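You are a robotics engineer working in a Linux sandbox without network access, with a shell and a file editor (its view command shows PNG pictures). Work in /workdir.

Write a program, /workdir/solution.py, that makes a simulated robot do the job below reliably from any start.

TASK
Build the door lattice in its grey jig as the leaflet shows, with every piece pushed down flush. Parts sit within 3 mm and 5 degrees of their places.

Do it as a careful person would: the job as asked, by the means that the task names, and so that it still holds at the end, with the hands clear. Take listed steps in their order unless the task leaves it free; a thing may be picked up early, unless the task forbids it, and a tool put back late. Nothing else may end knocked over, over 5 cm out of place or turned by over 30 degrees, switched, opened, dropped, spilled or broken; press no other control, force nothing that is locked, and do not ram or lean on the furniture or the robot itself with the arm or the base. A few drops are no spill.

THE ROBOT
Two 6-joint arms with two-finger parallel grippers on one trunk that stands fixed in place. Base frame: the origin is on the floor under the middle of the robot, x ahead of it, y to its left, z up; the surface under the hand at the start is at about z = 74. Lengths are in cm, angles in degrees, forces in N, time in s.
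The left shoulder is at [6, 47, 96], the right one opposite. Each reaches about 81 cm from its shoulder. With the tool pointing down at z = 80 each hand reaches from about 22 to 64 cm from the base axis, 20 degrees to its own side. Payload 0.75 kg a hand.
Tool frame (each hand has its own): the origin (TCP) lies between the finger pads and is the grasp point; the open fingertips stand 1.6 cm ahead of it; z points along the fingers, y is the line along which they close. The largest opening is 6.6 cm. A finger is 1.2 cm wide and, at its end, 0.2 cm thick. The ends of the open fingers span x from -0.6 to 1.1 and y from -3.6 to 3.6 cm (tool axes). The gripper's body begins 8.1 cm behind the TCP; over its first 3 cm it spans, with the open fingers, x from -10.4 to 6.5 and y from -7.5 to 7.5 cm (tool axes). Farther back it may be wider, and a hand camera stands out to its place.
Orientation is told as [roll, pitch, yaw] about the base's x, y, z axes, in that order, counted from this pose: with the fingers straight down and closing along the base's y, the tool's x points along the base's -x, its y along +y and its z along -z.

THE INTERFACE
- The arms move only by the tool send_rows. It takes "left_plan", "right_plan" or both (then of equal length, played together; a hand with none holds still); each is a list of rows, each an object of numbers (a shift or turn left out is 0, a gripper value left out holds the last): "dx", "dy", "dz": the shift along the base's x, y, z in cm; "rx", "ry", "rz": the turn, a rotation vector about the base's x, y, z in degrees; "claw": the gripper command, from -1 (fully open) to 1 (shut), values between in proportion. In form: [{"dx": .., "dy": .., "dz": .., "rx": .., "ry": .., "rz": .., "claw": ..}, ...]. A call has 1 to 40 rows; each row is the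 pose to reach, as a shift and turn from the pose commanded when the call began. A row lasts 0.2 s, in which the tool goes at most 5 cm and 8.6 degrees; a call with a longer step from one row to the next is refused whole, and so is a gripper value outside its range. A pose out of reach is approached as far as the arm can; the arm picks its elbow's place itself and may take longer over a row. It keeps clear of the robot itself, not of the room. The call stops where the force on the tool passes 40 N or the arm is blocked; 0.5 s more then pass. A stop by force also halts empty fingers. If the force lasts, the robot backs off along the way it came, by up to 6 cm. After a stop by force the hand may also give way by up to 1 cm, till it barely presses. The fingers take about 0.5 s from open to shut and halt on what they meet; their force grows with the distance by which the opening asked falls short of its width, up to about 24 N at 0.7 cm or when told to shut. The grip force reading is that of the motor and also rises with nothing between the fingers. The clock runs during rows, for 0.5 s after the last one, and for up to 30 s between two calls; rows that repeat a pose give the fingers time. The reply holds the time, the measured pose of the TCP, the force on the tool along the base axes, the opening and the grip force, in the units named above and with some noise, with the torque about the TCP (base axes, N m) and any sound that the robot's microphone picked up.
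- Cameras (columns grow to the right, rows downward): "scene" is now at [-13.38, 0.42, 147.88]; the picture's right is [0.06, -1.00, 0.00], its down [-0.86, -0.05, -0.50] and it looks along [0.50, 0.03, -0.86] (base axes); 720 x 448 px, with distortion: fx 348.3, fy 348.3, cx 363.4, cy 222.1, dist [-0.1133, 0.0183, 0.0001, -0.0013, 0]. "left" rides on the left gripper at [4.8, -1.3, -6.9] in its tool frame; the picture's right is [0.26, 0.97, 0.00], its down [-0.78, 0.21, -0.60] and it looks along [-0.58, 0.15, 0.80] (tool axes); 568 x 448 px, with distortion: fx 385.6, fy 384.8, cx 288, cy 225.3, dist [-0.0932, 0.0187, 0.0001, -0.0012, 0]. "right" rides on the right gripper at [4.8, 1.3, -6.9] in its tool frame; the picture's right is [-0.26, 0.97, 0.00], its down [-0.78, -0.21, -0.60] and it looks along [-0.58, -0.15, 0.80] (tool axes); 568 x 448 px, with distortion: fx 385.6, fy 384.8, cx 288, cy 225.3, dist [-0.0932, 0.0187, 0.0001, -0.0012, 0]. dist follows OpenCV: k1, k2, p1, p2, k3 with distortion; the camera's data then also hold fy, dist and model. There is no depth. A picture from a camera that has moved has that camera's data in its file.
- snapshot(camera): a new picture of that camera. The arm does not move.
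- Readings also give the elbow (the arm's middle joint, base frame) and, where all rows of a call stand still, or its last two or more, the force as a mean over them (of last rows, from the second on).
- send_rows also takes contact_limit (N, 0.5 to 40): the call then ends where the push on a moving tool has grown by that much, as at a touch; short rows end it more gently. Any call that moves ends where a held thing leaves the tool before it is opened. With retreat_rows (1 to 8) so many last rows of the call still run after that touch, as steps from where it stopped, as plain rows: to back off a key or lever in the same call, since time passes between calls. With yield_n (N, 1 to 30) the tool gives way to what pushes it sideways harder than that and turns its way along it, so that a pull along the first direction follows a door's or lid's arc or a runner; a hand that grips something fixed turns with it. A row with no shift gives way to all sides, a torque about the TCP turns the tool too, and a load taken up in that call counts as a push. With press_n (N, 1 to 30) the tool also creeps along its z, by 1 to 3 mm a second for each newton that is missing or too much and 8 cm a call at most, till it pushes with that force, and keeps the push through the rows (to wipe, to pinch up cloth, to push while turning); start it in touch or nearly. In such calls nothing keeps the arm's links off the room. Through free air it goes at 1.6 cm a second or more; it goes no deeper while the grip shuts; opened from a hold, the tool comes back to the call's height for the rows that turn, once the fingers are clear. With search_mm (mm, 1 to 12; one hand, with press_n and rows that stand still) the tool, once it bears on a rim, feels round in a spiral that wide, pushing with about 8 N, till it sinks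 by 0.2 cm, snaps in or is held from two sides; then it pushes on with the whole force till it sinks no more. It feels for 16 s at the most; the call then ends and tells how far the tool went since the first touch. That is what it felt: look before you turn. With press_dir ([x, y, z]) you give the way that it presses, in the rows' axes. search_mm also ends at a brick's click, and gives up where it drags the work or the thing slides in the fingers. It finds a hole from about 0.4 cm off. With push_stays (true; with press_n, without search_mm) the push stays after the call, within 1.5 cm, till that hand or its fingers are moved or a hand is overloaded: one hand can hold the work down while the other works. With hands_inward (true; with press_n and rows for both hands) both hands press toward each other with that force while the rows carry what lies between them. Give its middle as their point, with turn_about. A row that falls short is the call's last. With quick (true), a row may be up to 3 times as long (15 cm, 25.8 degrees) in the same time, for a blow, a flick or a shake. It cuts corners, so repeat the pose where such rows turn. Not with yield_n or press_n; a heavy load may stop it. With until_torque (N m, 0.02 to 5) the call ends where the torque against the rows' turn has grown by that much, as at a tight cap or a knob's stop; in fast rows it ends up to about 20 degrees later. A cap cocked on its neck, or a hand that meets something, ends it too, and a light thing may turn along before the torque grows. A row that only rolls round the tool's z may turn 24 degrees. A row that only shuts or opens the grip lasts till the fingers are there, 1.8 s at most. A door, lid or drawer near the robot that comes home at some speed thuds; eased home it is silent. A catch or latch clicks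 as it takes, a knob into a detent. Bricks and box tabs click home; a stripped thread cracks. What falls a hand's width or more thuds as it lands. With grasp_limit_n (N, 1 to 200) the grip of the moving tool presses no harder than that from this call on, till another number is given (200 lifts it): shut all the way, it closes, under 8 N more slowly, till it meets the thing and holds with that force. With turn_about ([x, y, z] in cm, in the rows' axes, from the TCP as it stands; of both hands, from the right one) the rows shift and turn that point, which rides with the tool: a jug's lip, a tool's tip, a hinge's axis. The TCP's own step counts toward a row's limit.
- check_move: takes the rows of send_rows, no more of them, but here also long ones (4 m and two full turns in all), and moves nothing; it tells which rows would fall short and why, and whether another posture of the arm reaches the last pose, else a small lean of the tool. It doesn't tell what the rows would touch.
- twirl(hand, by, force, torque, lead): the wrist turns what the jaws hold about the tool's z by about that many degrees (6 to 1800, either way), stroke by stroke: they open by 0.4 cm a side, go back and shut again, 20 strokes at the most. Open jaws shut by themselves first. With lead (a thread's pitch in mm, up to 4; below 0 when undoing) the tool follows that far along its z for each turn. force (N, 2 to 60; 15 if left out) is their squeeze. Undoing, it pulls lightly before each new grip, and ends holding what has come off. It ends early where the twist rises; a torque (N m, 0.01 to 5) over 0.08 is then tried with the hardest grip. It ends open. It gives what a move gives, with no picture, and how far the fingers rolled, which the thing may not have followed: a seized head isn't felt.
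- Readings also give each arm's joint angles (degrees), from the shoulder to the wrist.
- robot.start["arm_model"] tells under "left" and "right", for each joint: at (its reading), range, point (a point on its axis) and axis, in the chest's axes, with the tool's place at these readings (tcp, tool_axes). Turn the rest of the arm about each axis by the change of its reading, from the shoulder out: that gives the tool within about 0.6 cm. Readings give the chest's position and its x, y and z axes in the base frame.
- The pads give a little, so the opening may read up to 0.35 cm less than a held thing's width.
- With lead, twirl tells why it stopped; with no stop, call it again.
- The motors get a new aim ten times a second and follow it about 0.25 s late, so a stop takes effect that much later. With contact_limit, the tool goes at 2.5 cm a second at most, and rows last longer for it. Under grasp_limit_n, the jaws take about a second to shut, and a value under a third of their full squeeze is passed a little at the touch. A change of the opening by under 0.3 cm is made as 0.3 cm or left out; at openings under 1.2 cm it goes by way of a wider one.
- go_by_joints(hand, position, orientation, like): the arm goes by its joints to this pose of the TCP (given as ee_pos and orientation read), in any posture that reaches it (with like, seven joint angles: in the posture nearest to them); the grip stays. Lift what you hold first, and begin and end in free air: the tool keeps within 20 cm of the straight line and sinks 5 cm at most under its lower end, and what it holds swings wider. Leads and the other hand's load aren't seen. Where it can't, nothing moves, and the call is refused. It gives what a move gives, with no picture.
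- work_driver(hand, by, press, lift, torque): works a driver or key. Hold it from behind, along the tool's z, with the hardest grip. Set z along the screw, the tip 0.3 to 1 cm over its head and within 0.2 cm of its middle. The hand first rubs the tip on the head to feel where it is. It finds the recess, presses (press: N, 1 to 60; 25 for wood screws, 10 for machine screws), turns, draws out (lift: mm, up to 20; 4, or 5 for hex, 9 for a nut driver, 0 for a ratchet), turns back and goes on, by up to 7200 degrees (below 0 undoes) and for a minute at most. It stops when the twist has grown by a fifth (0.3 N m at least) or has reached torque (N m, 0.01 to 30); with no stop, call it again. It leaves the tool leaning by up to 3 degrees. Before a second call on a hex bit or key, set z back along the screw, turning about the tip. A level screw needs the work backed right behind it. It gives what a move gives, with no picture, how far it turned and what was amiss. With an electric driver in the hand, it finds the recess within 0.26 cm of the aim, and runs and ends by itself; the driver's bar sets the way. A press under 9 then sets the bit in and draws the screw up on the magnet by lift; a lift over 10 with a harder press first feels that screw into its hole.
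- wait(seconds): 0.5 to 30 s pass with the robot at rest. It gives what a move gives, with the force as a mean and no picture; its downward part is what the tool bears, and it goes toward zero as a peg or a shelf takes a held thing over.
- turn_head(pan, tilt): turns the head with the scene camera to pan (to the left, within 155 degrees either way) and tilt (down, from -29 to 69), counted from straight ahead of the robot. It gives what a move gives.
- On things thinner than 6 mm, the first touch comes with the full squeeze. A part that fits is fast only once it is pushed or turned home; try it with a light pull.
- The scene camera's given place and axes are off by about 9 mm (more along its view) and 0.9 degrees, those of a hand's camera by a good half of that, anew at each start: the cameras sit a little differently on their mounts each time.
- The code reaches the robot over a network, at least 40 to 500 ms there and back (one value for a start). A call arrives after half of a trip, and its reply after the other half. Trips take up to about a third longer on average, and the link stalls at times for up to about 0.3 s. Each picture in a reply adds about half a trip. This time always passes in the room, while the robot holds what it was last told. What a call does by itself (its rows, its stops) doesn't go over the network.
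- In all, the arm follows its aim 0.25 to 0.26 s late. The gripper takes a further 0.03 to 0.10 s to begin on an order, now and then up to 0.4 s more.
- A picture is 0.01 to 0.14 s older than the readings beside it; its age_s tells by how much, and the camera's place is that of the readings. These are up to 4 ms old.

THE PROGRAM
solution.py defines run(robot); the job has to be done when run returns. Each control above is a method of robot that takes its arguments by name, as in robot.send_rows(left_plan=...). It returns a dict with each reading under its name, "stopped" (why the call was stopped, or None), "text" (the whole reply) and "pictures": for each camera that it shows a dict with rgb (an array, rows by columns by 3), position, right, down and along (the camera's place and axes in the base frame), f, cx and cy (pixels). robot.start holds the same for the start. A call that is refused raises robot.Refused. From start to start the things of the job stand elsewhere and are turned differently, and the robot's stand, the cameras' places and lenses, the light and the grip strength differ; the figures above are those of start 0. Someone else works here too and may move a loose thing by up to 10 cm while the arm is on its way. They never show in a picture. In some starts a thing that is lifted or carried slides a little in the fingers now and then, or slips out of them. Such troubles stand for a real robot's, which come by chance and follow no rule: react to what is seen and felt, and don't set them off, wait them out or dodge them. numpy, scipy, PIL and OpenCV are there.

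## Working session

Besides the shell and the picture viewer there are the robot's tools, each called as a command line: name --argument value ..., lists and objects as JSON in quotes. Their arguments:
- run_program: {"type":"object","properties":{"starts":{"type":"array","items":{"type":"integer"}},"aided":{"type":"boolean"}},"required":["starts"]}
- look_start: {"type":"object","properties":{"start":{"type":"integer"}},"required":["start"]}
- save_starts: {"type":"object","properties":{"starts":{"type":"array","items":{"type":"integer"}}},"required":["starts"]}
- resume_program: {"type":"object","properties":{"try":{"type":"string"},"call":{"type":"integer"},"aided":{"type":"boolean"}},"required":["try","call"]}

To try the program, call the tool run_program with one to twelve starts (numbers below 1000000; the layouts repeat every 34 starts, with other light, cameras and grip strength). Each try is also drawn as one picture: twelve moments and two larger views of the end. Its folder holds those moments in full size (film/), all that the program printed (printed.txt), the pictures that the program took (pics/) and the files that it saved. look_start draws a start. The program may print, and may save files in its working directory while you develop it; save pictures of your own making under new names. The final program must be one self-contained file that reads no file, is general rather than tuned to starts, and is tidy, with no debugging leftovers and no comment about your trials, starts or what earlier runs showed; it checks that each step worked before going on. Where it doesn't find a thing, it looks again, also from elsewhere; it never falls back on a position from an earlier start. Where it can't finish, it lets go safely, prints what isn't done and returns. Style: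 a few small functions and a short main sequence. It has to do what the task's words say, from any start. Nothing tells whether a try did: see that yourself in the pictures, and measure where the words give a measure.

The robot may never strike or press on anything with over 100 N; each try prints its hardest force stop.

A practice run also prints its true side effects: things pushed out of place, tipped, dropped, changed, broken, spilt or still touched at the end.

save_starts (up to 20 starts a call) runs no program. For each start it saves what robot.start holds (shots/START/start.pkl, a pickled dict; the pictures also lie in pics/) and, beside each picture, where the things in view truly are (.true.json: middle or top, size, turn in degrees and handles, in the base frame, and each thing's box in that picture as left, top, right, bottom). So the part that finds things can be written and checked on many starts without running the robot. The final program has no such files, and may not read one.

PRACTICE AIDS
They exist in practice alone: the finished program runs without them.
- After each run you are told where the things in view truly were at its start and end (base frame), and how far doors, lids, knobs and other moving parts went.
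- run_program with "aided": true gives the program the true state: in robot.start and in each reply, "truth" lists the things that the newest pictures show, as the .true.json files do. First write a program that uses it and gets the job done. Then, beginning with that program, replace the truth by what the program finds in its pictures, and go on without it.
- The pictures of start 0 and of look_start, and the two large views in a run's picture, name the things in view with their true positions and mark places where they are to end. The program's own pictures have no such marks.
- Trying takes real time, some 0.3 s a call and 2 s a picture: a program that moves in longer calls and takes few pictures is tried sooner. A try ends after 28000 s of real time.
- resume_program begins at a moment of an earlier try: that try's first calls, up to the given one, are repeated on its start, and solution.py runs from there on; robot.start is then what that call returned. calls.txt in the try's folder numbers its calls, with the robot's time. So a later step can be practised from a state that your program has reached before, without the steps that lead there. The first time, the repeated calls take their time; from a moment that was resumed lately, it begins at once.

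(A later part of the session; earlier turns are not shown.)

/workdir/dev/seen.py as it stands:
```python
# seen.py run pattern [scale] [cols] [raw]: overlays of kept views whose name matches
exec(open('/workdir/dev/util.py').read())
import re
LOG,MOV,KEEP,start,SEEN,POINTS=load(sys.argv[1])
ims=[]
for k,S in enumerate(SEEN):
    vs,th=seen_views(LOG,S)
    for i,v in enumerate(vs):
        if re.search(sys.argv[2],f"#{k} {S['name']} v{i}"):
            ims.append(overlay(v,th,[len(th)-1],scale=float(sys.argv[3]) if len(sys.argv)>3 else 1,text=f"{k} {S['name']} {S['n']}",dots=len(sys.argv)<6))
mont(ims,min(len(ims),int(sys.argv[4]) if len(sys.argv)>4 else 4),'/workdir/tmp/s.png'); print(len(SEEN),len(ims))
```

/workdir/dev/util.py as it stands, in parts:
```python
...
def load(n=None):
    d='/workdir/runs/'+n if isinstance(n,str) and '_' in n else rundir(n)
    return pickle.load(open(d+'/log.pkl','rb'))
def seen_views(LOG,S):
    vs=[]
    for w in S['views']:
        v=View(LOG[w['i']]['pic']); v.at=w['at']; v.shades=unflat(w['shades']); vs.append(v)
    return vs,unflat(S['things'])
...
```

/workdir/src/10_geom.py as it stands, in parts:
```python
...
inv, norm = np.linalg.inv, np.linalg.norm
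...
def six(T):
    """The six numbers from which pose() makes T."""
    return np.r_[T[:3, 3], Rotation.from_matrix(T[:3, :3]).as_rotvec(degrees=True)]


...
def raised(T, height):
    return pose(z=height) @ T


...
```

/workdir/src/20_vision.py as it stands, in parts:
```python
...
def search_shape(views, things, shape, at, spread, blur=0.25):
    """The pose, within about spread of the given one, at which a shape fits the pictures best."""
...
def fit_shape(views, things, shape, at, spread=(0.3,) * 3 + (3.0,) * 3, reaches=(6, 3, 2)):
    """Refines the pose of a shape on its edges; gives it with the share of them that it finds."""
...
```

View /workdir/tmp/s.png

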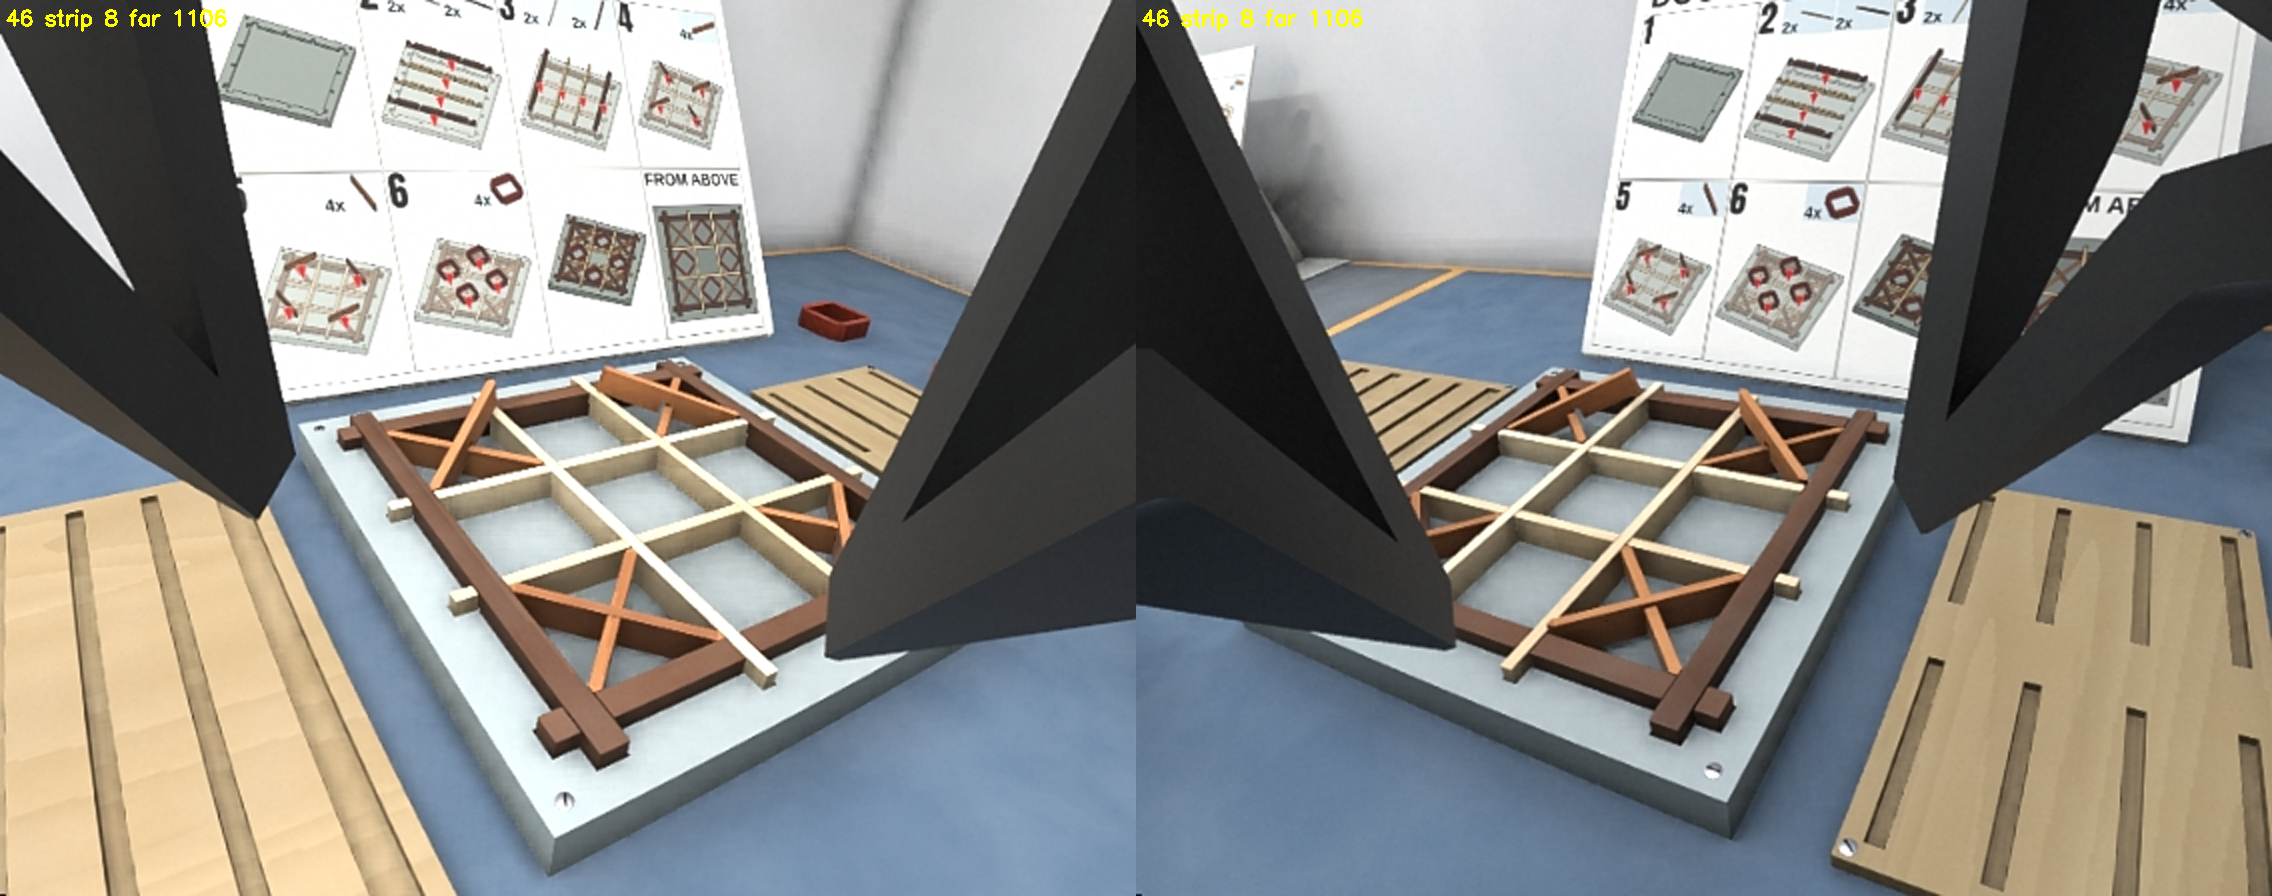

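```bash
cd /workdir && cat > dev/m2.py <<'EOF'
exec(open('/workdir/dev/util.py').read())
LOG,MOV,KEEP,start,SEEN,POINTS=load(31)
def meas(vs,rest,sh,guesses,spread):
    out=[]
    for g in guesses:
        T=search_shape(vs,rest,sh,g,np.array(spread))
        T,share=fit_shape(vs,rest,sh,T,spread,(3,2,2)); out.append((share,T))
    return max(out,key=lambda o:o[0])
for k,S in enumerate(SEEN):
    vs,th=seen_views(LOG,S); sh,at=th[-1]; t=time.time()
    if S['name'].endswith('before'):
        s,T=meas(vs,th[:-1],sh,[at],(.2,.1,.02,1,.2,1)); print(k,S['name'],round(s,2),six(inv(at)@T),round(time.time()-t,1))
    if S['name'].endswith('held'):
        s,T=meas(vs,th[:-1],sh,[at],(.2,.02,.1,.3,2,.3)); print(k,S['name'],round(s,2),six(inv(at)@T),round(time.time()-t,1))
    if S['name'].endswith('after') and at[2,3]>-.5:
        s,T=meas(vs,th[:-1],sh,[raised(at,1.25)],(.15,.15,.2,3,3,1)); print(k,S['name'],round(s,2),six(inv(at)@T),round(time.time()-t,1),'two views',six(inv(at)@seen_views(LOG,SEEN[k+1])[1][-1][1]))
EOF
python3 dev/m2.py; python3 dev/seen.py 31 'strip [12568] (before|held|after)' 0.75 6
```

```text
1 strip 1 before 0.68 [-0.   -0.01  0.    0.14  0.04 -0.03] 0.1
2 strip 1 held 1.0 [-0.47 -0.03 -0.04 -0.2  -2.71 -0.09] 0.1
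3 strip 1 after 0.82 [-0.06  0.01  1.26  0.01  2.24  0.18] 0.1 two views [  0.01   0.02   1.32   5.81  -3.92 179.84]
6 strip 2 before 0.82 [-0.01  0.01 -0.01 -0.56 -0.02 -0.03] 0.1
7 strip 2 held 0.59 [ 0.08 -0.03  0.39 -0.24  0.23  0.23] 0.2
8 strip 2 after 0.77 [ 0.03 -0.21  1.26 18.12  0.23 -0.15] 0.1 two views [ -0.01  -0.3    1.16   0.71 -10.08 179.42]
11 strip 3 before 0.3 [ 0.01 -0.04  0.   -0.78 -0.03 -0.17] 0.1
12 strip 3 held 0.85 [-0.11  0.02  0.11 -0.19  0.97  0.53] 0.1
14 strip 3 before 0.79 [ 0.07 -0.04 -0.02 -0.23 -0.19 -0.09] 0.1
15 strip 3 held 0.63 [-0.05 -0.05 -0.15  0.43 -0.64 -0.13] 0.2
16 strip 3 after 0.74 [-0.04  0.    0.98  0.64  3.   -0.1 ] 0.1 two views [ 0.05 -0.01  1.07 -2.03  2.55 -0.14]
19 strip 4 before 0.31 [ 0.   -0.03  0.01 -0.4  -0.03 -0.14] 0.1
20 strip 4 held 0.48 [-0.25  0.03 -0.1   0.04  0.72  0.19] 0.1
21 strip 4 after 0.51 [ 0.05 -0.06  1.24 -0.41  0.86  0.2 ] 0.1 two views [0.   0.01 1.07 1.04 0.88 0.25]
24 strip 5 before 0.2 [-0.02 -0.04  0.01 -1.73 -0.13  0.19] 0.1
25 strip 5 held 0.72 [ 0.09 -0.05 -0.05 -0.6  -1.51 -0.14] 0.1
27 strip 5 before 0.98 [ 0.17 -0.   -0.03 -0.76 -0.01  0.09] 0.1
28 strip 5 held 0.1 [ 0.12 -0.01  0.03 -0.01 -0.54 -0.16] 0.2
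29 strip 5 after 0.7 [-0.16  0.01  1.14  1.44  4.24  0.47] 0.1 two views [-0.07  0.06  1.38  0.13  5.83  0.66]
32 strip 6 before 0.46 [ 0.03 -0.01 -0.   -0.02  0.02  0.03] 0.1
33 strip 6 held 0.18 [ 0.04 -0.   -0.04 -0.07 -0.27  0.23] 0.2
34 strip 6 after 0.61 [-0.28  0.02  1.42 -1.49  3.11 -0.24] 0.1 two views [ -0.14   0.     1.53   3.08   1.12 179.64]
37 strip 7 before 0.34 [ 0.09  0.11  0.   -0.41 -0.01 -0.36] 0.1
38 strip 7 held 0.43 [-0.05  0.01  0.07 -0.02 -0.15 -0.14] 0.1
39 strip 7 after 0.67 [-0.09 -0.02  1.08  0.22  2.61 -0.02] 0.1 two views [ 0.    0.03  1.11  2.5   3.39 -0.2 ]
42 strip 8 before 0.28 [-0.03 -0.    0.01 -0.11 -0.05 -0.23] 0.1
43 strip 8 held 0.33 [ 0.31 -0.   -0.    0.08 -0.58 -0.07] 0.1
44 strip 8 after 0.37 [ 0.05 -0.02  1.43 -1.45 -1.33  0.14] 0.1 two views [   0.02   -0.01    1.29   -0.91   -3.   -179.96]
47 18
```

View /workdir/tmp/s.png

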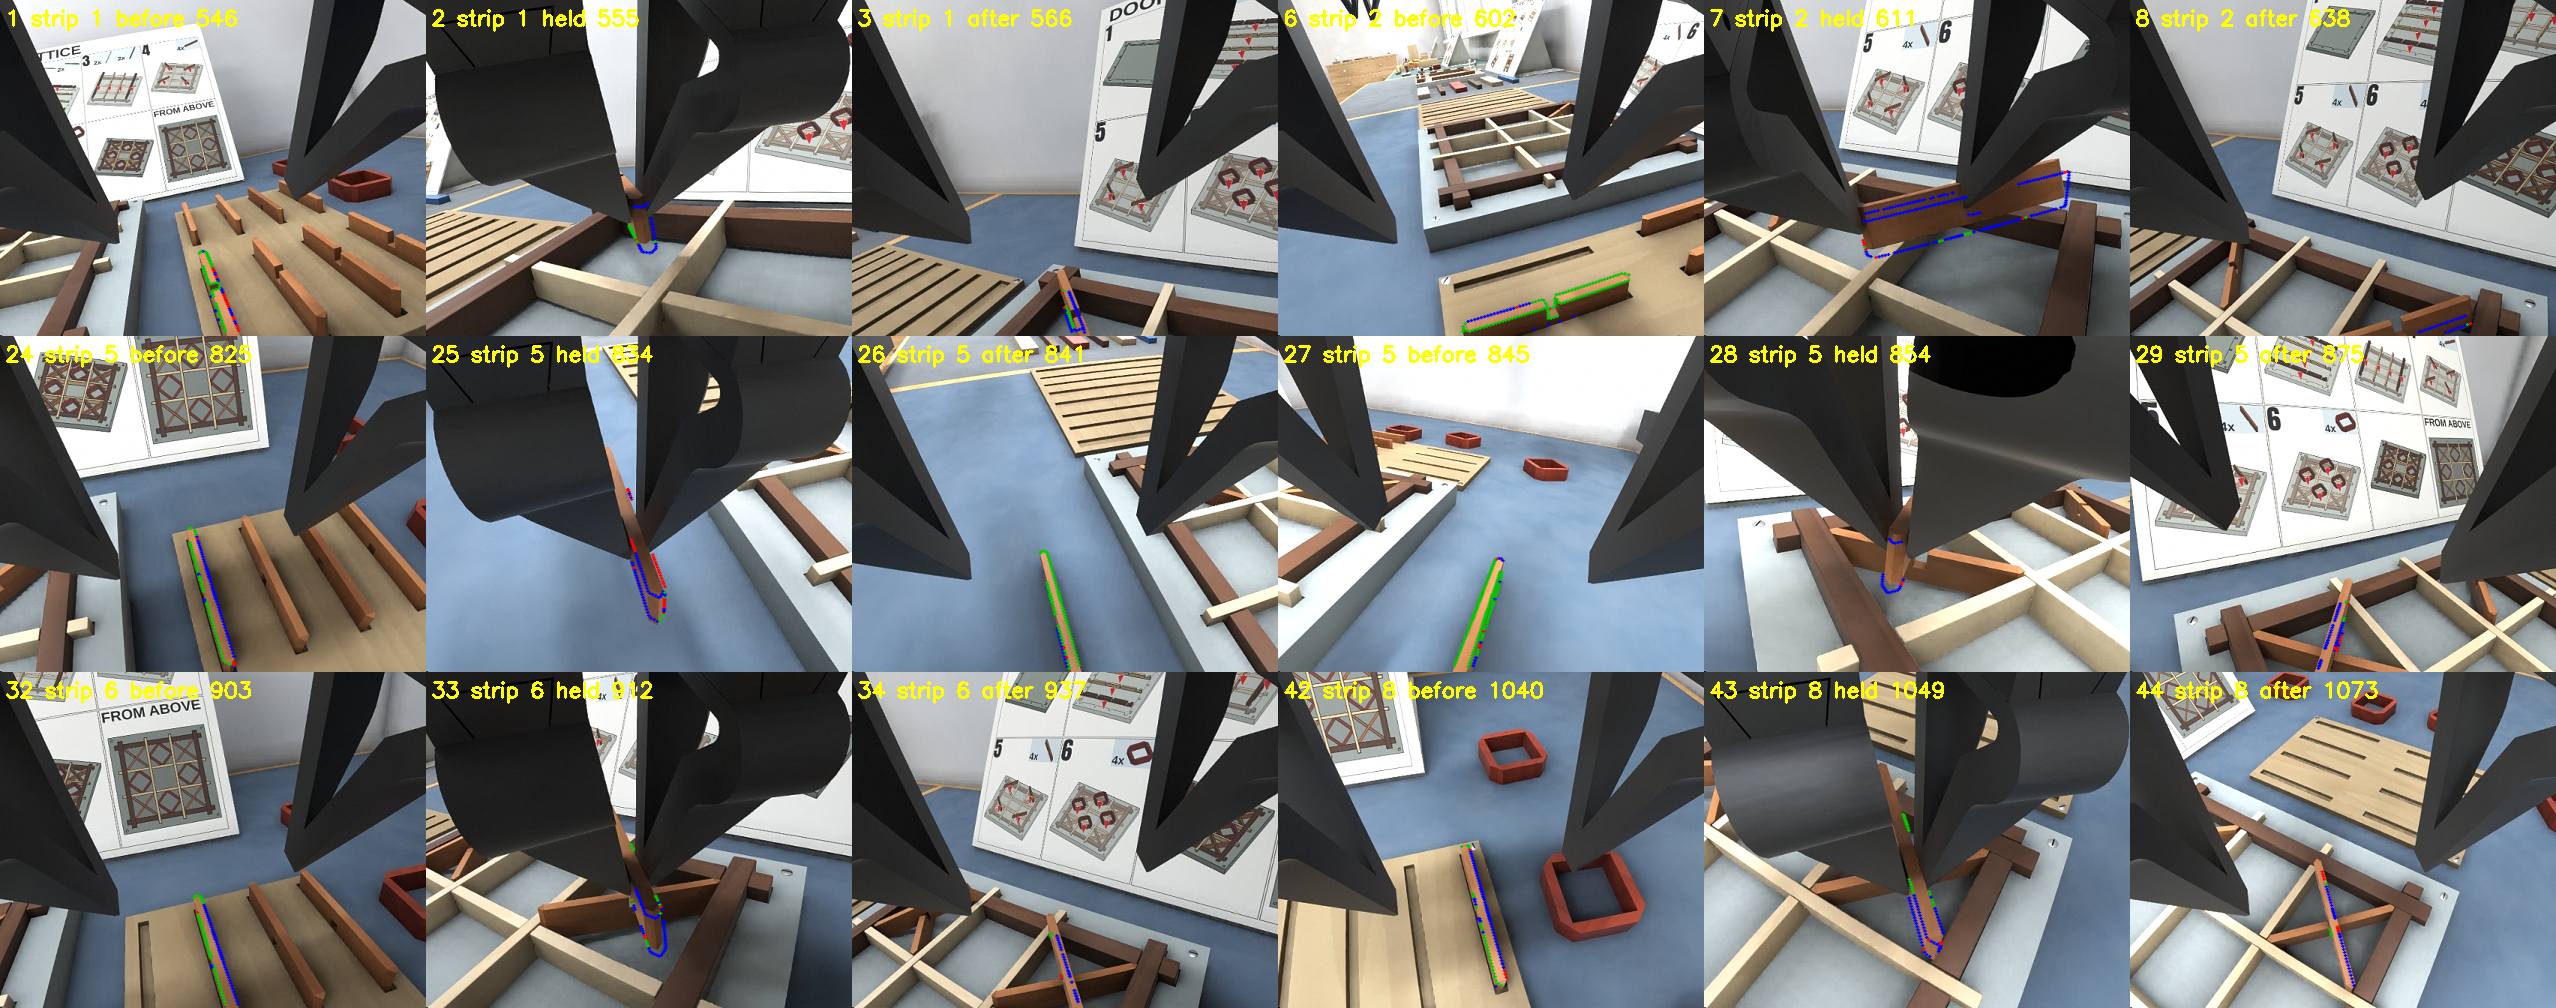

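```bash
cd /workdir && ls -la . src dev && wc -l src/*.py && cat src/10_geom.py src/20_vision.py
```

```text
.:
total 100
drwxr-xr-x 10 agent agent  4096 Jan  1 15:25 .
drwxr-xr-x 22 root  root   4096 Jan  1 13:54 ..
drwxr-xr-x  2 agent agent  4096 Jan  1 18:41 __pycache__
drwxr-xr-x  2 agent agent  4096 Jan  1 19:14 dev
drwxr-xr-x  2 agent agent  4096 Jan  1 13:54 pics
drwxr-xr-x 40 agent agent  4096 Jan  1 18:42 runs
drwxr-xr-x 22 agent agent  4096 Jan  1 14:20 shots
-rw-r--r--  1 agent agent 59473 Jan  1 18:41 solution.py
drwxr-xr-x  2 agent agent  4096 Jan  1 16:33 src
drwxr-xr-x  3 agent agent  4096 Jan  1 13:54 start0
drwxr-xr-x  2 agent agent  4096 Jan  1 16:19 tmp

dev:
total 224
drwxr-xr-x  2 agent agent 4096 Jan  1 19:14 .
drwxr-xr-x 10 agent agent 4096 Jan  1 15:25 ..
-rw-r--r--  1 agent agent 1517 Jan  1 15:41 a10.py
-rw-r--r--  1 agent agent 1032 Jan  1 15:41 a11.py
-rw-r--r--  1 agent agent  620 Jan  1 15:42 a12.py
-rw-r--r--  1 agent agent  774 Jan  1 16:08 a13.py
-rw-r--r--  1 agent agent  505 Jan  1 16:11 a14.py
-rw-r--r--  1 agent agent 1275 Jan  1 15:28 a5.py
-rw-r--r--  1 agent agent 3025 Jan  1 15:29 a6.py
-rw-r--r--  1 agent agent 1043 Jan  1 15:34 a7.py
-rw-r--r--  1 agent agent  472 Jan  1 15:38 a8.py
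-rw-r--r--  1 agent agent  882 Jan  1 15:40 a9.py
-rw-r--r--  1 agent agent  584 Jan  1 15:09 an1.py
-rw-r--r--  1 agent agent  976 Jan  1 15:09 an2.py
-rw-r--r--  1 agent agent  543 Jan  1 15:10 an3.py
-rw-r--r--  1 agent agent 3506 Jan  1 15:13 an4.py
-rw-r--r--  1 agent agent 1701 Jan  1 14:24 base0.py
-rw-r--r--  1 agent agent 3061 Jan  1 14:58 base1.py
-rw-r--r--  1 agent agent 1230 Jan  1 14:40 cam.py
-rw-r--r--  1 agent agent 1233 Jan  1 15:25 e1.py
-rw-r--r--  1 agent agent  560 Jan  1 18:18 e10.py
-rw-r--r--  1 agent agent  923 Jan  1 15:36 e2.py
-rw-r--r--  1 agent agent  797 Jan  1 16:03 e3.py
-rw-r--r--  1 agent agent  686 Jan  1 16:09 e4.py
-rw-r--r--  1 agent agent 1549 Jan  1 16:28 e5.py
-rw-r--r--  1 agent agent 1797 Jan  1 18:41 e6.py
-rw-r--r--  1 agent agent  851 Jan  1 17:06 e7.py
-rw-r--r--  1 agent agent 1336 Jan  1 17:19 e8.py
-rw-r--r--  1 agent agent  444 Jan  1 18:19 e9.py
-rw-r--r--  1 agent agent 5763 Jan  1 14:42 edge.py
-rw-r--r--  1 agent agent 2863 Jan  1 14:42 fit1.py
-rw-r--r--  1 agent agent 1016 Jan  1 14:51 fit2.py
-rw-r--r--  1 agent agent 4359 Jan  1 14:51 fit3.py
-rw-r--r--  1 agent agent 1435 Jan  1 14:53 fit4.py
-rw-r--r--  1 agent agent 1790 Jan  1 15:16 fit5.py
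-rw-r--r--  1 agent agent 1742 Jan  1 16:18 fr.py
-rw-r--r--  1 agent agent 1103 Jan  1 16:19 fr2.py
-rw-r--r--  1 agent agent 1583 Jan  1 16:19 fr3.py
-rw-r--r--  1 agent agent 3306 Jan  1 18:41 hook.py
-rw-r--r--  1 agent agent 1673 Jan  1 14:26 kin.py
-rw-r--r--  1 agent agent 1258 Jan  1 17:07 m1.py
-rw-r--r--  1 agent agent  981 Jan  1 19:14 m2.py
-rw-r--r--  1 agent agent  673 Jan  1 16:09 mk.py
-rwxr-xr-x  1 agent agent  107 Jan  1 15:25 mk.sh
-rw-r--r--  1 agent agent 1932 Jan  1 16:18 mont.py
-rw-r--r--  1 agent agent 1863 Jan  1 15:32 p1.py
-rw-r--r--  1 agent agent  941 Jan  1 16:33 p2.py
-rwxr-xr-x  1 agent agent  180 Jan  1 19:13 pp.sh
-rw-r--r--  1 agent agent 1337 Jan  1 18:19 r1.py
-rw-r--r--  1 agent agent  610 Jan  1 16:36 seen.py
-rw-r--r--  1 agent agent  624 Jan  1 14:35 showlog.py
-rw-r--r--  1 agent agent 1458 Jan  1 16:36 util.py
-rw-r--r--  1 agent agent  510 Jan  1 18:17 z2.py
-rw-r--r--  1 agent agent 1361 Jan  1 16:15 zoom.py

src:
total 64
drwxr-xr-x  2 agent agent  4096 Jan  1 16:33 .
drwxr-xr-x 10 agent agent  4096 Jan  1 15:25 ..
-rw-r--r--  1 agent agent  7927 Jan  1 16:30 10_geom.py
-rw-r--r--  1 agent agent 11727 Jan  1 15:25 20_vision.py
-rw-r--r--  1 agent agent 10135 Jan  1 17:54 30_arm.py
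-rw-r--r--  1 agent agent  3286 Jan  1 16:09 40_survey.py
-rw-r--r--  1 agent agent  4356 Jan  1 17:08 50_holds.py
-rw-r--r--  1 agent agent  2995 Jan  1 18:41 60_bench.py
-rw-r--r--  1 agent agent  7893 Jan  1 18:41 70_moves.py
  204 src/10_geom.py
  223 src/20_vision.py
  208 src/30_arm.py
   64 src/40_survey.py
   85 src/50_holds.py
   68 src/60_bench.py
  189 src/70_moves.py
 1041 total
"""Builds the door lattice in its jig.

Lengths are in cm and angles in degrees. Poses are 4 x 4 matrices in the jig's frame: its origin
is the middle of the jig at the height of the rim, x points away from the robot and y to its left.
"""
import cv2
import numpy as np
from scipy.optimize import least_squares
from scipy.spatial.transform import Rotation

inv, norm = np.linalg.inv, np.linalg.norm


class Trouble(Exception):
    """A step did not work out."""


# ------------------------------------------------------------------------------------ poses

def pose(x=0.0, y=0.0, z=0.0, rx=0.0, ry=0.0, rz=0.0):
    """A shift and a turn, the turn given as a rotation vector."""
    T = np.eye(4)
    T[:3, :3] = cv2.Rodrigues(np.radians([rx, ry, rz]).astype(float))[0]
    T[:3, 3] = x, y, z
    return T


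def frame(axes, origin):
    T = np.eye(4)
    T[:3, :3] = Rotation.from_matrix(axes).as_matrix()
    T[:3, 3] = origin
    return T


def six(T):
    """The six numbers from which pose() makes T."""
    return np.r_[T[:3, 3], Rotation.from_matrix(T[:3, :3]).as_rotvec(degrees=True)]


def change(A, B):
    """The shift and the turn from A to B, along the outer axes."""
    return np.r_[B[:3, 3] - A[:3, 3], six(B @ inv(A))[3:]]


def changed(A, step):
    B = pose(0, 0, 0, *step[3:]) @ A
    B[:3, 3] = A[:3, 3] + step[:3]
    return B


def carry(T, points):
    return np.asarray(points, float) @ T[:3, :3].T + T[:3, 3]


def raised(T, height):
    return pose(z=height) @ T


def unit(v):
    return v / np.maximum(norm(v, axis=-1, keepdims=True), 1e-9)


def heading(v):
    return np.degrees(np.arctan2(v[1], v[0]))


# ------------------------------------------------------------------------------------ shapes

COLOUR = {'jig': (205, 215, 220), 'mat': (100, 125, 165), 'tray': (200, 170, 125),
          'dark': (135, 85, 70), 'light': (255, 240, 205), 'strip': (220, 140, 90),
          'ring': (165, 60, 50), 'robot': (20, 20, 20)}
HEIGHT = 1.6
FLOOR, TABLE, GROOVE = -0.9, -2.1, -1.8
INNER, OUTER, CELL = 3.3, 10.2, 6.6
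WIDTH = {'dark': 1.2, 'light': 0.6, 'strip': 0.5, 'ring': 5.0}
LENGTH = {'dark': 23.6, 'light': 23.6, 'strip': 8.37, 'ring': 5.0}
PLAY = 0.04
TIP = np.array([0.34, 0.0, 1.57])


def ring_of(outline, z):
    return np.c_[outline, np.full(len(outline), z)]


def oblong(x0, x1, y0, y1):
    return np.array([[x0, y0], [x1, y0], [x1, y1], [x0, y1]], float)


def prism(outline, z0, z1, turn=0):
    return carry(pose(rz=turn), [ring_of(outline, z0), ring_of(outline, z1)])


def box(x0, x1, y0, y1, z0, z1, turn=0):
    return prism(oblong(x0, x1, y0, y1), z0, z1, turn)


class Shape:
    """Convex blocks of one colour, each given by the corners of its two end faces."""

    def __init__(self, colour, blocks):
        self.colour = np.array(COLOUR[colour], float)
        self.blocks = blocks
        self.planes, edges = [], []
        for low, high in blocks:
            low_next, high_next = np.roll(low, -1, 0), np.roll(high, -1, 0)
            ends = [np.cross(face[1] - face[0], face[2] - face[1]) for face in (low, high)]
            normals = unit(np.r_[np.cross(high_next - low, high - low_next), ends])
            points = np.r_[(low + high_next) / 2, low[:1], high[:1]]
            normals *= np.sign(((points - np.r_[low, high].mean(0)) * normals).sum(1))[:, None]
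            self.planes.append((normals, (normals * points).sum(1)))
            edges += [*zip(low, low_next), *zip(high, high_next), *zip(low, high)]
        self.edges = np.array(edges)


def lap_cuts():
    """Where the laps of a bar, and the pockets of the jig, begin and end."""
    half = [OUTER + 0.6 + PLAY, OUTER - 0.6 - PLAY, INNER + 0.3 + PLAY, INNER - 0.3 - PLAY]
    return [-c for c in half] + half[::-1]


def jig_shape():
    cuts = lap_cuts()
    blocks = [box(-13.2, 13.2, -13.2, 13.2, TABLE, FLOOR)]
    for turn in (0, 90, 180, 270):
        blocks += [box(11.86, 13.2, -13.2, 13.2, TABLE, 0, turn),
                   box(cuts[7], 13.2, cuts[7], 13.2, TABLE, 0, turn)]
        blocks += [box(10.88, 12, cuts[i], cuts[i + 1], FLOOR, 0, turn) for i in (1, 3, 5)]
    return Shape('jig', blocks)


def lap_level(laps_up):
    return (-HEIGHT / 2, 0) if laps_up else (0, HEIGHT / 2)


def bar_shape(kind, laps_up):
    w, end = WIDTH[kind] / 2, LENGTH[kind] / 2
    cuts = [-end, *lap_cuts(), end]
    return Shape(kind, [box(-end, end, -w, w, *lap_level(laps_up))] +
                 [box(cuts[i], cuts[i + 1], -w, w, -HEIGHT / 2, HEIGHT / 2) for i in range(0, 10, 2)])


def strip_shape(laps_up):
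    w, end = WIDTH['strip'] / 2, LENGTH['strip'] / 2
    half = [[w + PLAY, -w], [end - w, -w], [end, 0], [end - w, w], [w + PLAY, w]]
    return Shape('strip', [box(-1, 1, -w, w, *lap_level(laps_up))] +
                 [prism(half, -HEIGHT / 2, HEIGHT / 2, turn) for turn in (0, 180)])


def ring_shape(out=WIDTH['ring'] / 2, wall=0.6, flats=5.92):
    cut, hole = flats / 2 ** 0.5 - out, out - wall
    mitre = (cut + out) / 2
    side = [[hole, -hole], [mitre, -mitre], [out, -cut], [out, cut], [mitre, mitre], [hole, hole]]
    return Shape('ring', [prism(side, -HEIGHT / 2, HEIGHT / 2, turn) for turn in (0, 90, 180, 270)])


def finger_blocks(margin=0.0):
    """The finger on the tool's +y side, as it stands when shut: its point, its middle and its root."""
    grow = margin * np.array([-1, 1, -1, 1])
    tip, neck, waist, root = (ring_of(oblong(*np.array(sides) + grow), z) for *sides, z in (
        (-0.14, 0.84, -0.01, 0.165, 1.53 + margin), (-1.3, 1.43, 0.32, 1.65, -1.5),
        (-2.0, 2.3, 0.42, 2.4, -2.6), (-3.0, 2.85, 0.55, 2.8, -4.0)))
    tip[1:3] += 0.029 * (tip - neck)[1:3]
    return [(tip, neck), (neck, waist), (waist, root), box(-3.0, 2.85, 0.55, 2.8, -8, -4.0)]


TRAYS = [(-13.2, 12.2, 16.03, 43.43), (-12.77, 9.37, -29.5, -16.47)]
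BENCH = [(jig_shape(), np.eye(4)),
         (Shape('tray', [box(*tray, TABLE, -1.4) for tray in TRAYS]), np.eye(4)),
         (Shape('mat', [box(-200, 200, -200, 200, TABLE - 1, TABLE)]), np.eye(4))]
FINGER_POINT, FINGER_SHADE = Shape('robot', finger_blocks()[:1]), Shape('robot', finger_blocks(0.06))
PALM = Shape('robot', [box(-2.7, 2.7, -7.7, 7.7, -11.3, -8), box(-3, 3, -3, 3, -23, -11),
                       box(-10.6, -3, -2.5, 2.5, -16.5, -10.3), box(2.7, 6.7, -2.5, 2.5, -9.3, -5.9)])


class Piece:
    """A piece of the lattice: x runs along it, z up, and its origin is its middle."""

    def __init__(self, name, kind, laps_up, at):
        self.name, self.kind, self.laps_up, self.at = name, kind, laps_up, at
        self.width, self.length = WIDTH[kind], LENGTH[kind]
        self.shape = (ring_shape() if kind == 'ring' else
                      strip_shape(laps_up) if kind == 'strip' else bar_shape(kind, laps_up))


def tray_pieces():
    """The bars and strips, each in its groove."""
    z = GROOVE + HEIGHT / 2
    bars = [Piece(f'bar {i + 1}', 'dark' if i % 4 in (0, 3) else 'light', i < 4, pose(-0.5, y, z))
            for i, y in enumerate((17.5, 21.03, 24.3, 27.83, 31.62, 35.15, 38.42, 41.96))]
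    strips = [Piece(f'strip {i + 1}', 'strip', i < 4, pose(-7.7 if i < 4 else 4.3, -17.6 - 3.595 * (i % 4), z))
              for i in range(8)]
    return bars + strips


def leaflet():
    """The places of the pieces, in the order of the leaflet's steps, as (kind, laps up, pose)."""
    z = FLOOR + HEIGHT / 2
    lines = [('dark', OUTER), ('light', INNER), ('light', -INNER), ('dark', -OUTER)]
    corners = [(x, y) for x in (CELL, -CELL) for y in (CELL, -CELL)]
    return ([(kind, True, pose(x, 0, z, rz=90)) for kind, x in lines] +
            [(kind, False, pose(0, y, z)) for kind, y in lines] +
            [('strip', True, pose(x, y, z, rz=heading((x, y)))) for x, y in corners] +
            [('strip', False, pose(x, y, z, rz=heading((x, y)) + 90)) for x, y in corners] +
            [('ring', True, pose(x, y, z, rz=45)) for x, y in ((CELL, 0), (0, CELL), (0, -CELL), (-CELL, 0))])


# ------------------------------------------------------------------------------------ seeing

class View:
    """A picture, with the pose that the robot reads for its camera and the pose found for it."""

    def __init__(self, picture):
        self.rgb = picture['rgb']
        self.image = cv2.GaussianBlur(self.rgb.astype(np.float32), (0, 0), 0.7)
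        self.focus = np.array([picture['f'], picture.get('fy', picture['f'])], float)
        self.centre = np.array([picture['cx'], picture['cy']], float)
        self.dist = np.array(picture.get('dist', np.zeros(5)), float)
        self.read = frame(np.c_[picture['right'], picture['down'], picture['along']], picture['position'])
        self.at = self.read
        self.shades = []

    def pixels(self, points):
        """Pixels of points that are given in the camera's frame."""
        depth = np.maximum(points[..., 2], 1e-2)
        x, y = points[..., 0] / depth, points[..., 1] / depth
        k1, k2, p1, p2, _ = self.dist
        r2 = np.minimum(x * x + y * y, 2.5)
        radial = 1 + r2 * (k1 + k2 * r2)
        return np.stack([x * radial + 2 * p1 * x * y + p2 * (r2 + 2 * x * x),
                         y * radial + 2 * p2 * x * y + p1 * (r2 + 2 * y * y)], -1) * self.focus + self.centre

    def from_above(self, xs, ys, z):
        """The picture as it falls on a level grid; black where the camera does not see it."""
        x, y = np.meshgrid(xs, ys, indexing='ij')
        uv = self.pixels(carry(inv(self.at), np.stack([x, y, np.full_like(x, z)], -1))).astype(np.float32)
        return cv2.remap(self.image, uv, None, cv2.INTER_LINEAR)


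def lookup(image, uv):
    return cv2.remap(image, uv.astype(np.float32), None, cv2.INTER_LINEAR, borderMode=cv2.BORDER_REPLICATE)


def cast(things, camera, rays):
    """For rays (x, y, 1) in the camera's frame: the depth, the expected colour and the thing they meet."""
    depth, colour, owner = np.full(len(rays), 1e4), np.zeros((len(rays), 3)), np.full(len(rays), -1)
    for index, (shape, at) in enumerate(things):
        local = inv(camera) @ at
        eye = inv(local)[:3, 3]
        for block, (normals, offsets) in zip(shape.blocks, shape.planes):
            corners = carry(local, block).reshape(-1, 3)
            near = np.arange(len(rays) if corners[:, 2].max() > 0 else 0)
            if corners[:, 2].min() > 0.1:
                flat = corners[:, :2] / corners[:, 2:]
                (x0, y0), (x1, y1) = flat.min(0), flat.max(0)
                near = np.flatnonzero((rays[:, 0] > x0) & (rays[:, 0] < x1) & (rays[:, 1] > y0) & (rays[:, 1] < y1))
            if not len(near):
                continue
            slope = rays[near] @ local[:3, :3] @ normals.T + 1e-12
            reach = (offsets - normals @ eye) / slope
            entry = np.where(slope < 0, reach, -1e9)
            enter, leave = entry.max(1), np.where(slope > 0, reach, 1e9).min(1)
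            hit = (enter > 0) & (enter < leave) & (enter < depth[near])
            light = 0.5 + 0.5 * np.clip(normals @ at[2, :3], -0.5, 1)
            depth[near[hit]], owner[near[hit]] = enter[hit], index
            colour[near[hit]] = shape.colour * light[entry.argmax(1)[hit], None]
    return depth, colour, owner


def edge_points(view, shape, at, spacing):
    """Points along the edges of a shape that fall inside the picture, and the edges' directions."""
    local = inv(view.at) @ at
    start, run = shape.edges[:, 0], shape.edges[:, 1] - shape.edges[:, 0]
    distance = np.maximum(norm(carry(local, start + run / 2), axis=1), 8)
    counts = np.clip(np.round(norm(run, axis=1) / distance * view.focus[0] / spacing), 1, 150).astype(int)
    counts[norm(run, axis=1) > 80] = 0
    edge = np.repeat(np.arange(len(run)), counts)
    share = (np.arange(len(edge)) - np.repeat(np.cumsum(counts) - counts, counts) + 0.5) / counts[edge]
    points = start[edge] + run[edge] * share[:, None]
    seen = carry(local, points)
    uv = view.pixels(seen)
    inside = ((seen[:, 2] > 1) & (norm(seen[:, :2], axis=1) < 1.4 * seen[:, 2]) &
              (uv > 4).all(1) & (uv < np.array(view.rgb.shape[1::-1]) - 5).all(1))
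    return points[inside], seen[inside], unit(run[edge[inside]]) @ local[:3, :3].T


class Outline:
    """The points on the edges of things that should show in a view, and the colour step across each."""

    def __init__(self, view, things, wanted=None, spacing=5.0):
        wanted = range(len(things)) if wanted is None else wanted
        parts = [edge_points(view, *things[i], spacing) for i in wanted]
        owner = np.repeat(wanted, [len(part[0]) for part in parts])
        points, seen, along = (np.concatenate(column) for column in zip(*parts))
        across = np.cross(unit(seen), along)
        side = unit(across) * norm(seen, axis=1, keepdims=True) / view.focus[0]
        rays = np.concatenate([seen + step * side for step in (-2, -0.05, 0.05, 2)])
        depth, colour, met = cast(things + view.shades, view.at, rays / rays[:, 2:])
        depth, colour, met = depth.reshape(4, -1), colour.reshape(4, -1, 3), met.reshape(4, -1)
        front = np.where(depth[1] < depth[2], met[1], met[2])
        good = ((np.abs(np.minimum(depth[1], depth[2]) - seen[:, 2]) < 0.04) & (front == owner) &
                (met < len(things)).all(0) & (norm(across, axis=1) > 0.15) &
                (norm(colour[2] - colour[1], axis=1) > 25) &
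                (norm(colour[0] - colour[1], axis=1) + norm(colour[3] - colour[2], axis=1) < 1))
        self.view, self.owner, self.points = view, owner[good], points[good]
        self.step = unit(colour[2] - colour[1])[good]
        self.uv = view.pixels(seen[good])
        tangent = unit(view.pixels(seen[good] + 0.01 * along[good]) - self.uv)
        normal = tangent[:, ::-1] * [1, -1]
        self.normal = normal * np.sign(((view.pixels(seen[good] + side[good]) - self.uv) * normal).sum(1))[:, None]
        self.world = np.zeros_like(self.points)
        for i in wanted:
            self.world[self.owner == i] = carry(things[i][1], self.points[self.owner == i])

    def match(self, reach):
        """Looks across each point, up to reach pixels, for the expected colour step."""
        self.found, self.weight = self.uv, np.zeros(len(self.uv))
        if not len(self.uv):
            return self
        offsets = np.arange(-reach - 1, reach + 1.01, 0.5)
        line = self.uv[:, None] + offsets[:, None] * self.normal[:, None]
        tangent = (self.normal[:, ::-1] * [1, -1])[:, None]
        profile = sum(lookup(self.view.image, line + k * tangent) for k in (-1, 0, 1)) / 3
        rise = ((profile[:, 2:] - profile[:, :-2]) * self.step[:, None]).sum(2)
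        offsets = offsets[1:-1]
        best = (rise * np.exp(-0.5 * (offsets / (reach + 0.5)) ** 2))[:, 1:-1].argmax(1) + 1
        before, peak, after = (rise[np.arange(len(rise)), best + k] for k in (-1, 0, 1))
        fine = 0.5 * (before - after) / np.minimum(before - 2 * peak + after, -1e-6)
        self.found = self.uv + (offsets[best] + 0.5 * np.clip(fine, -1, 1))[:, None] * self.normal
        self.weight = np.where((peak > 6) & (np.abs(fine) < 1), np.minimum(peak / 25, 1), 0)
        return self

    def misses(self, seen):
        """By how many pixels points in the camera's frame miss the edges that were found."""
        return ((self.view.pixels(seen) - self.found) * self.normal).sum(1)

    def hits(self):
        return (self.weight > 0) & (np.abs(((self.uv - self.found) * self.normal).sum(1)) < 1.0)

    def contrast(self, uv, blur):
        """How well the picture bears out the colour steps, for many sets of pixels at once."""
        image = cv2.GaussianBlur(self.view.image, (0, 0), blur)
        gap = 1.2 * blur * self.normal
        rise = ((lookup(image, uv + gap) - lookup(image, uv - gap)) * self.step).sum(-1)
        return np.tanh(rise / 50).sum(-1)


def scatter(points, steps):
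    """Copies of the points, each copy moved by one row of steps."""
    turns = Rotation.from_rotvec(steps[:, 3:], degrees=True).as_matrix()
    return points @ turns.transpose(0, 2, 1) + steps[:, None, :3]


def evolve(score, spread, rounds=6, crowd=1500):
    """The step of six numbers that scores best, by random search in a narrowing cloud."""
    random = np.random.default_rng(0)
    spread = np.array(spread, float)
    steps = random.normal(size=(crowd, 6)) * spread
    steps[0] = 0
    for k in range(rounds):
        elite = steps[np.argsort(-score(steps, 0.7 ** k))[:crowd // 40]]
        steps = np.r_[elite, np.repeat(elite, 19, 0) + random.normal(size=(19 * len(elite), 6)) * spread * 0.3 * 0.62 ** k]
    return elite[0]


def search_camera(view, things, spread, blur=6.0):
    """Moves the view's camera, from far off, to where the things fit the picture best."""
    outline = Outline(view, things, spacing=18)
    seen = carry(inv(view.at), outline.world)
    step = evolve(lambda steps, k: outline.contrast(view.pixels(scatter(seen, steps)), max(blur * k, 1)), spread)
    view.at = view.at @ inv(pose(*step))


def solve(residuals, spread, so_far, scale):
    """Robust Gauss-Newton steps, with each unknown held near -so_far by its spread."""
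    x = np.zeros(len(spread))
    r = residuals(x)
    J = np.stack([(residuals(x + 1e-3 * e) - r) / 1e-3 for e in np.eye(len(x))], 1)
    hold = (0.5 / spread) ** 2
    for _ in range(8):
        weight = 1 / (1 + ((r + J @ x) / scale) ** 2)
        x = -np.linalg.solve(J.T @ (J * weight[:, None]) + np.diag(hold), J.T @ (weight * r) + hold * so_far)
    return x


def fit_camera(view, things, spread=(0.1,) * 3 + (0.2,) * 3, reaches=(4, 2)):
    """Refines the view's camera on the edges of the things; gives the share of them that it finds."""
    so_far = np.zeros(6)
    for reach in reaches:
        outline = Outline(view, things).match(reach)
        seen = carry(inv(view.at), outline.world)
        step = solve(lambda x: outline.weight * outline.misses(carry(pose(*x), seen)),
                     np.array(spread), so_far, max(reach / 5, 0.4))
        view.at, so_far = view.at @ inv(pose(*step)), so_far + step
    hits = (outline.weight > 0) & (np.abs(outline.misses(carry(pose(*step), seen))) < 0.7)
    return hits.sum() / max(len(hits), 100)


def search_shape(views, things, shape, at, spread, blur=0.25):
    """The pose, within about spread of the given one, at which a shape fits the pictures best."""
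    outlines = [Outline(view, things + [(shape, at)], [len(things)], spacing=8) for view in views]
    outlines = [outline for outline in outlines if len(outline.uv)]

    def score(steps, k):
        total = -0.5 * ((steps / spread) ** 2).sum(1)
        for o in outlines:
            local = inv(o.view.at) @ at
            size = o.view.focus[0] / max(norm(local[:3, 3]), 8)
            total += o.contrast(o.view.pixels(carry(local, scatter(o.points, steps))), max(blur * size * k, 0.8))
        return total

    return at @ pose(*evolve(score, spread))


def fit_shape(views, things, shape, at, spread=(0.3,) * 3 + (3.0,) * 3, reaches=(6, 3, 2)):
    """Refines the pose of a shape on its edges; gives it with the share of them that it finds."""
    so_far = np.zeros(6)
    for reach in reaches:
        outlines = [Outline(view, things + [(shape, at)], [len(things)], 3).match(reach) for view in views]

        def misses(x):
            return np.concatenate([o.misses(carry(inv(o.view.at) @ at @ pose(*x), o.points)) for o in outlines])

        weight = np.concatenate([o.weight for o in outlines])
        step = solve(lambda x: weight * misses(x), np.array(spread), so_far, max(reach / 5, 0.5))
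        hits = (weight > 0) & (np.abs(misses(step)) < 1.0)
        at, so_far = at @ pose(*step), so_far + step
    return at, hits.sum() / max(len(hits), 40)
```

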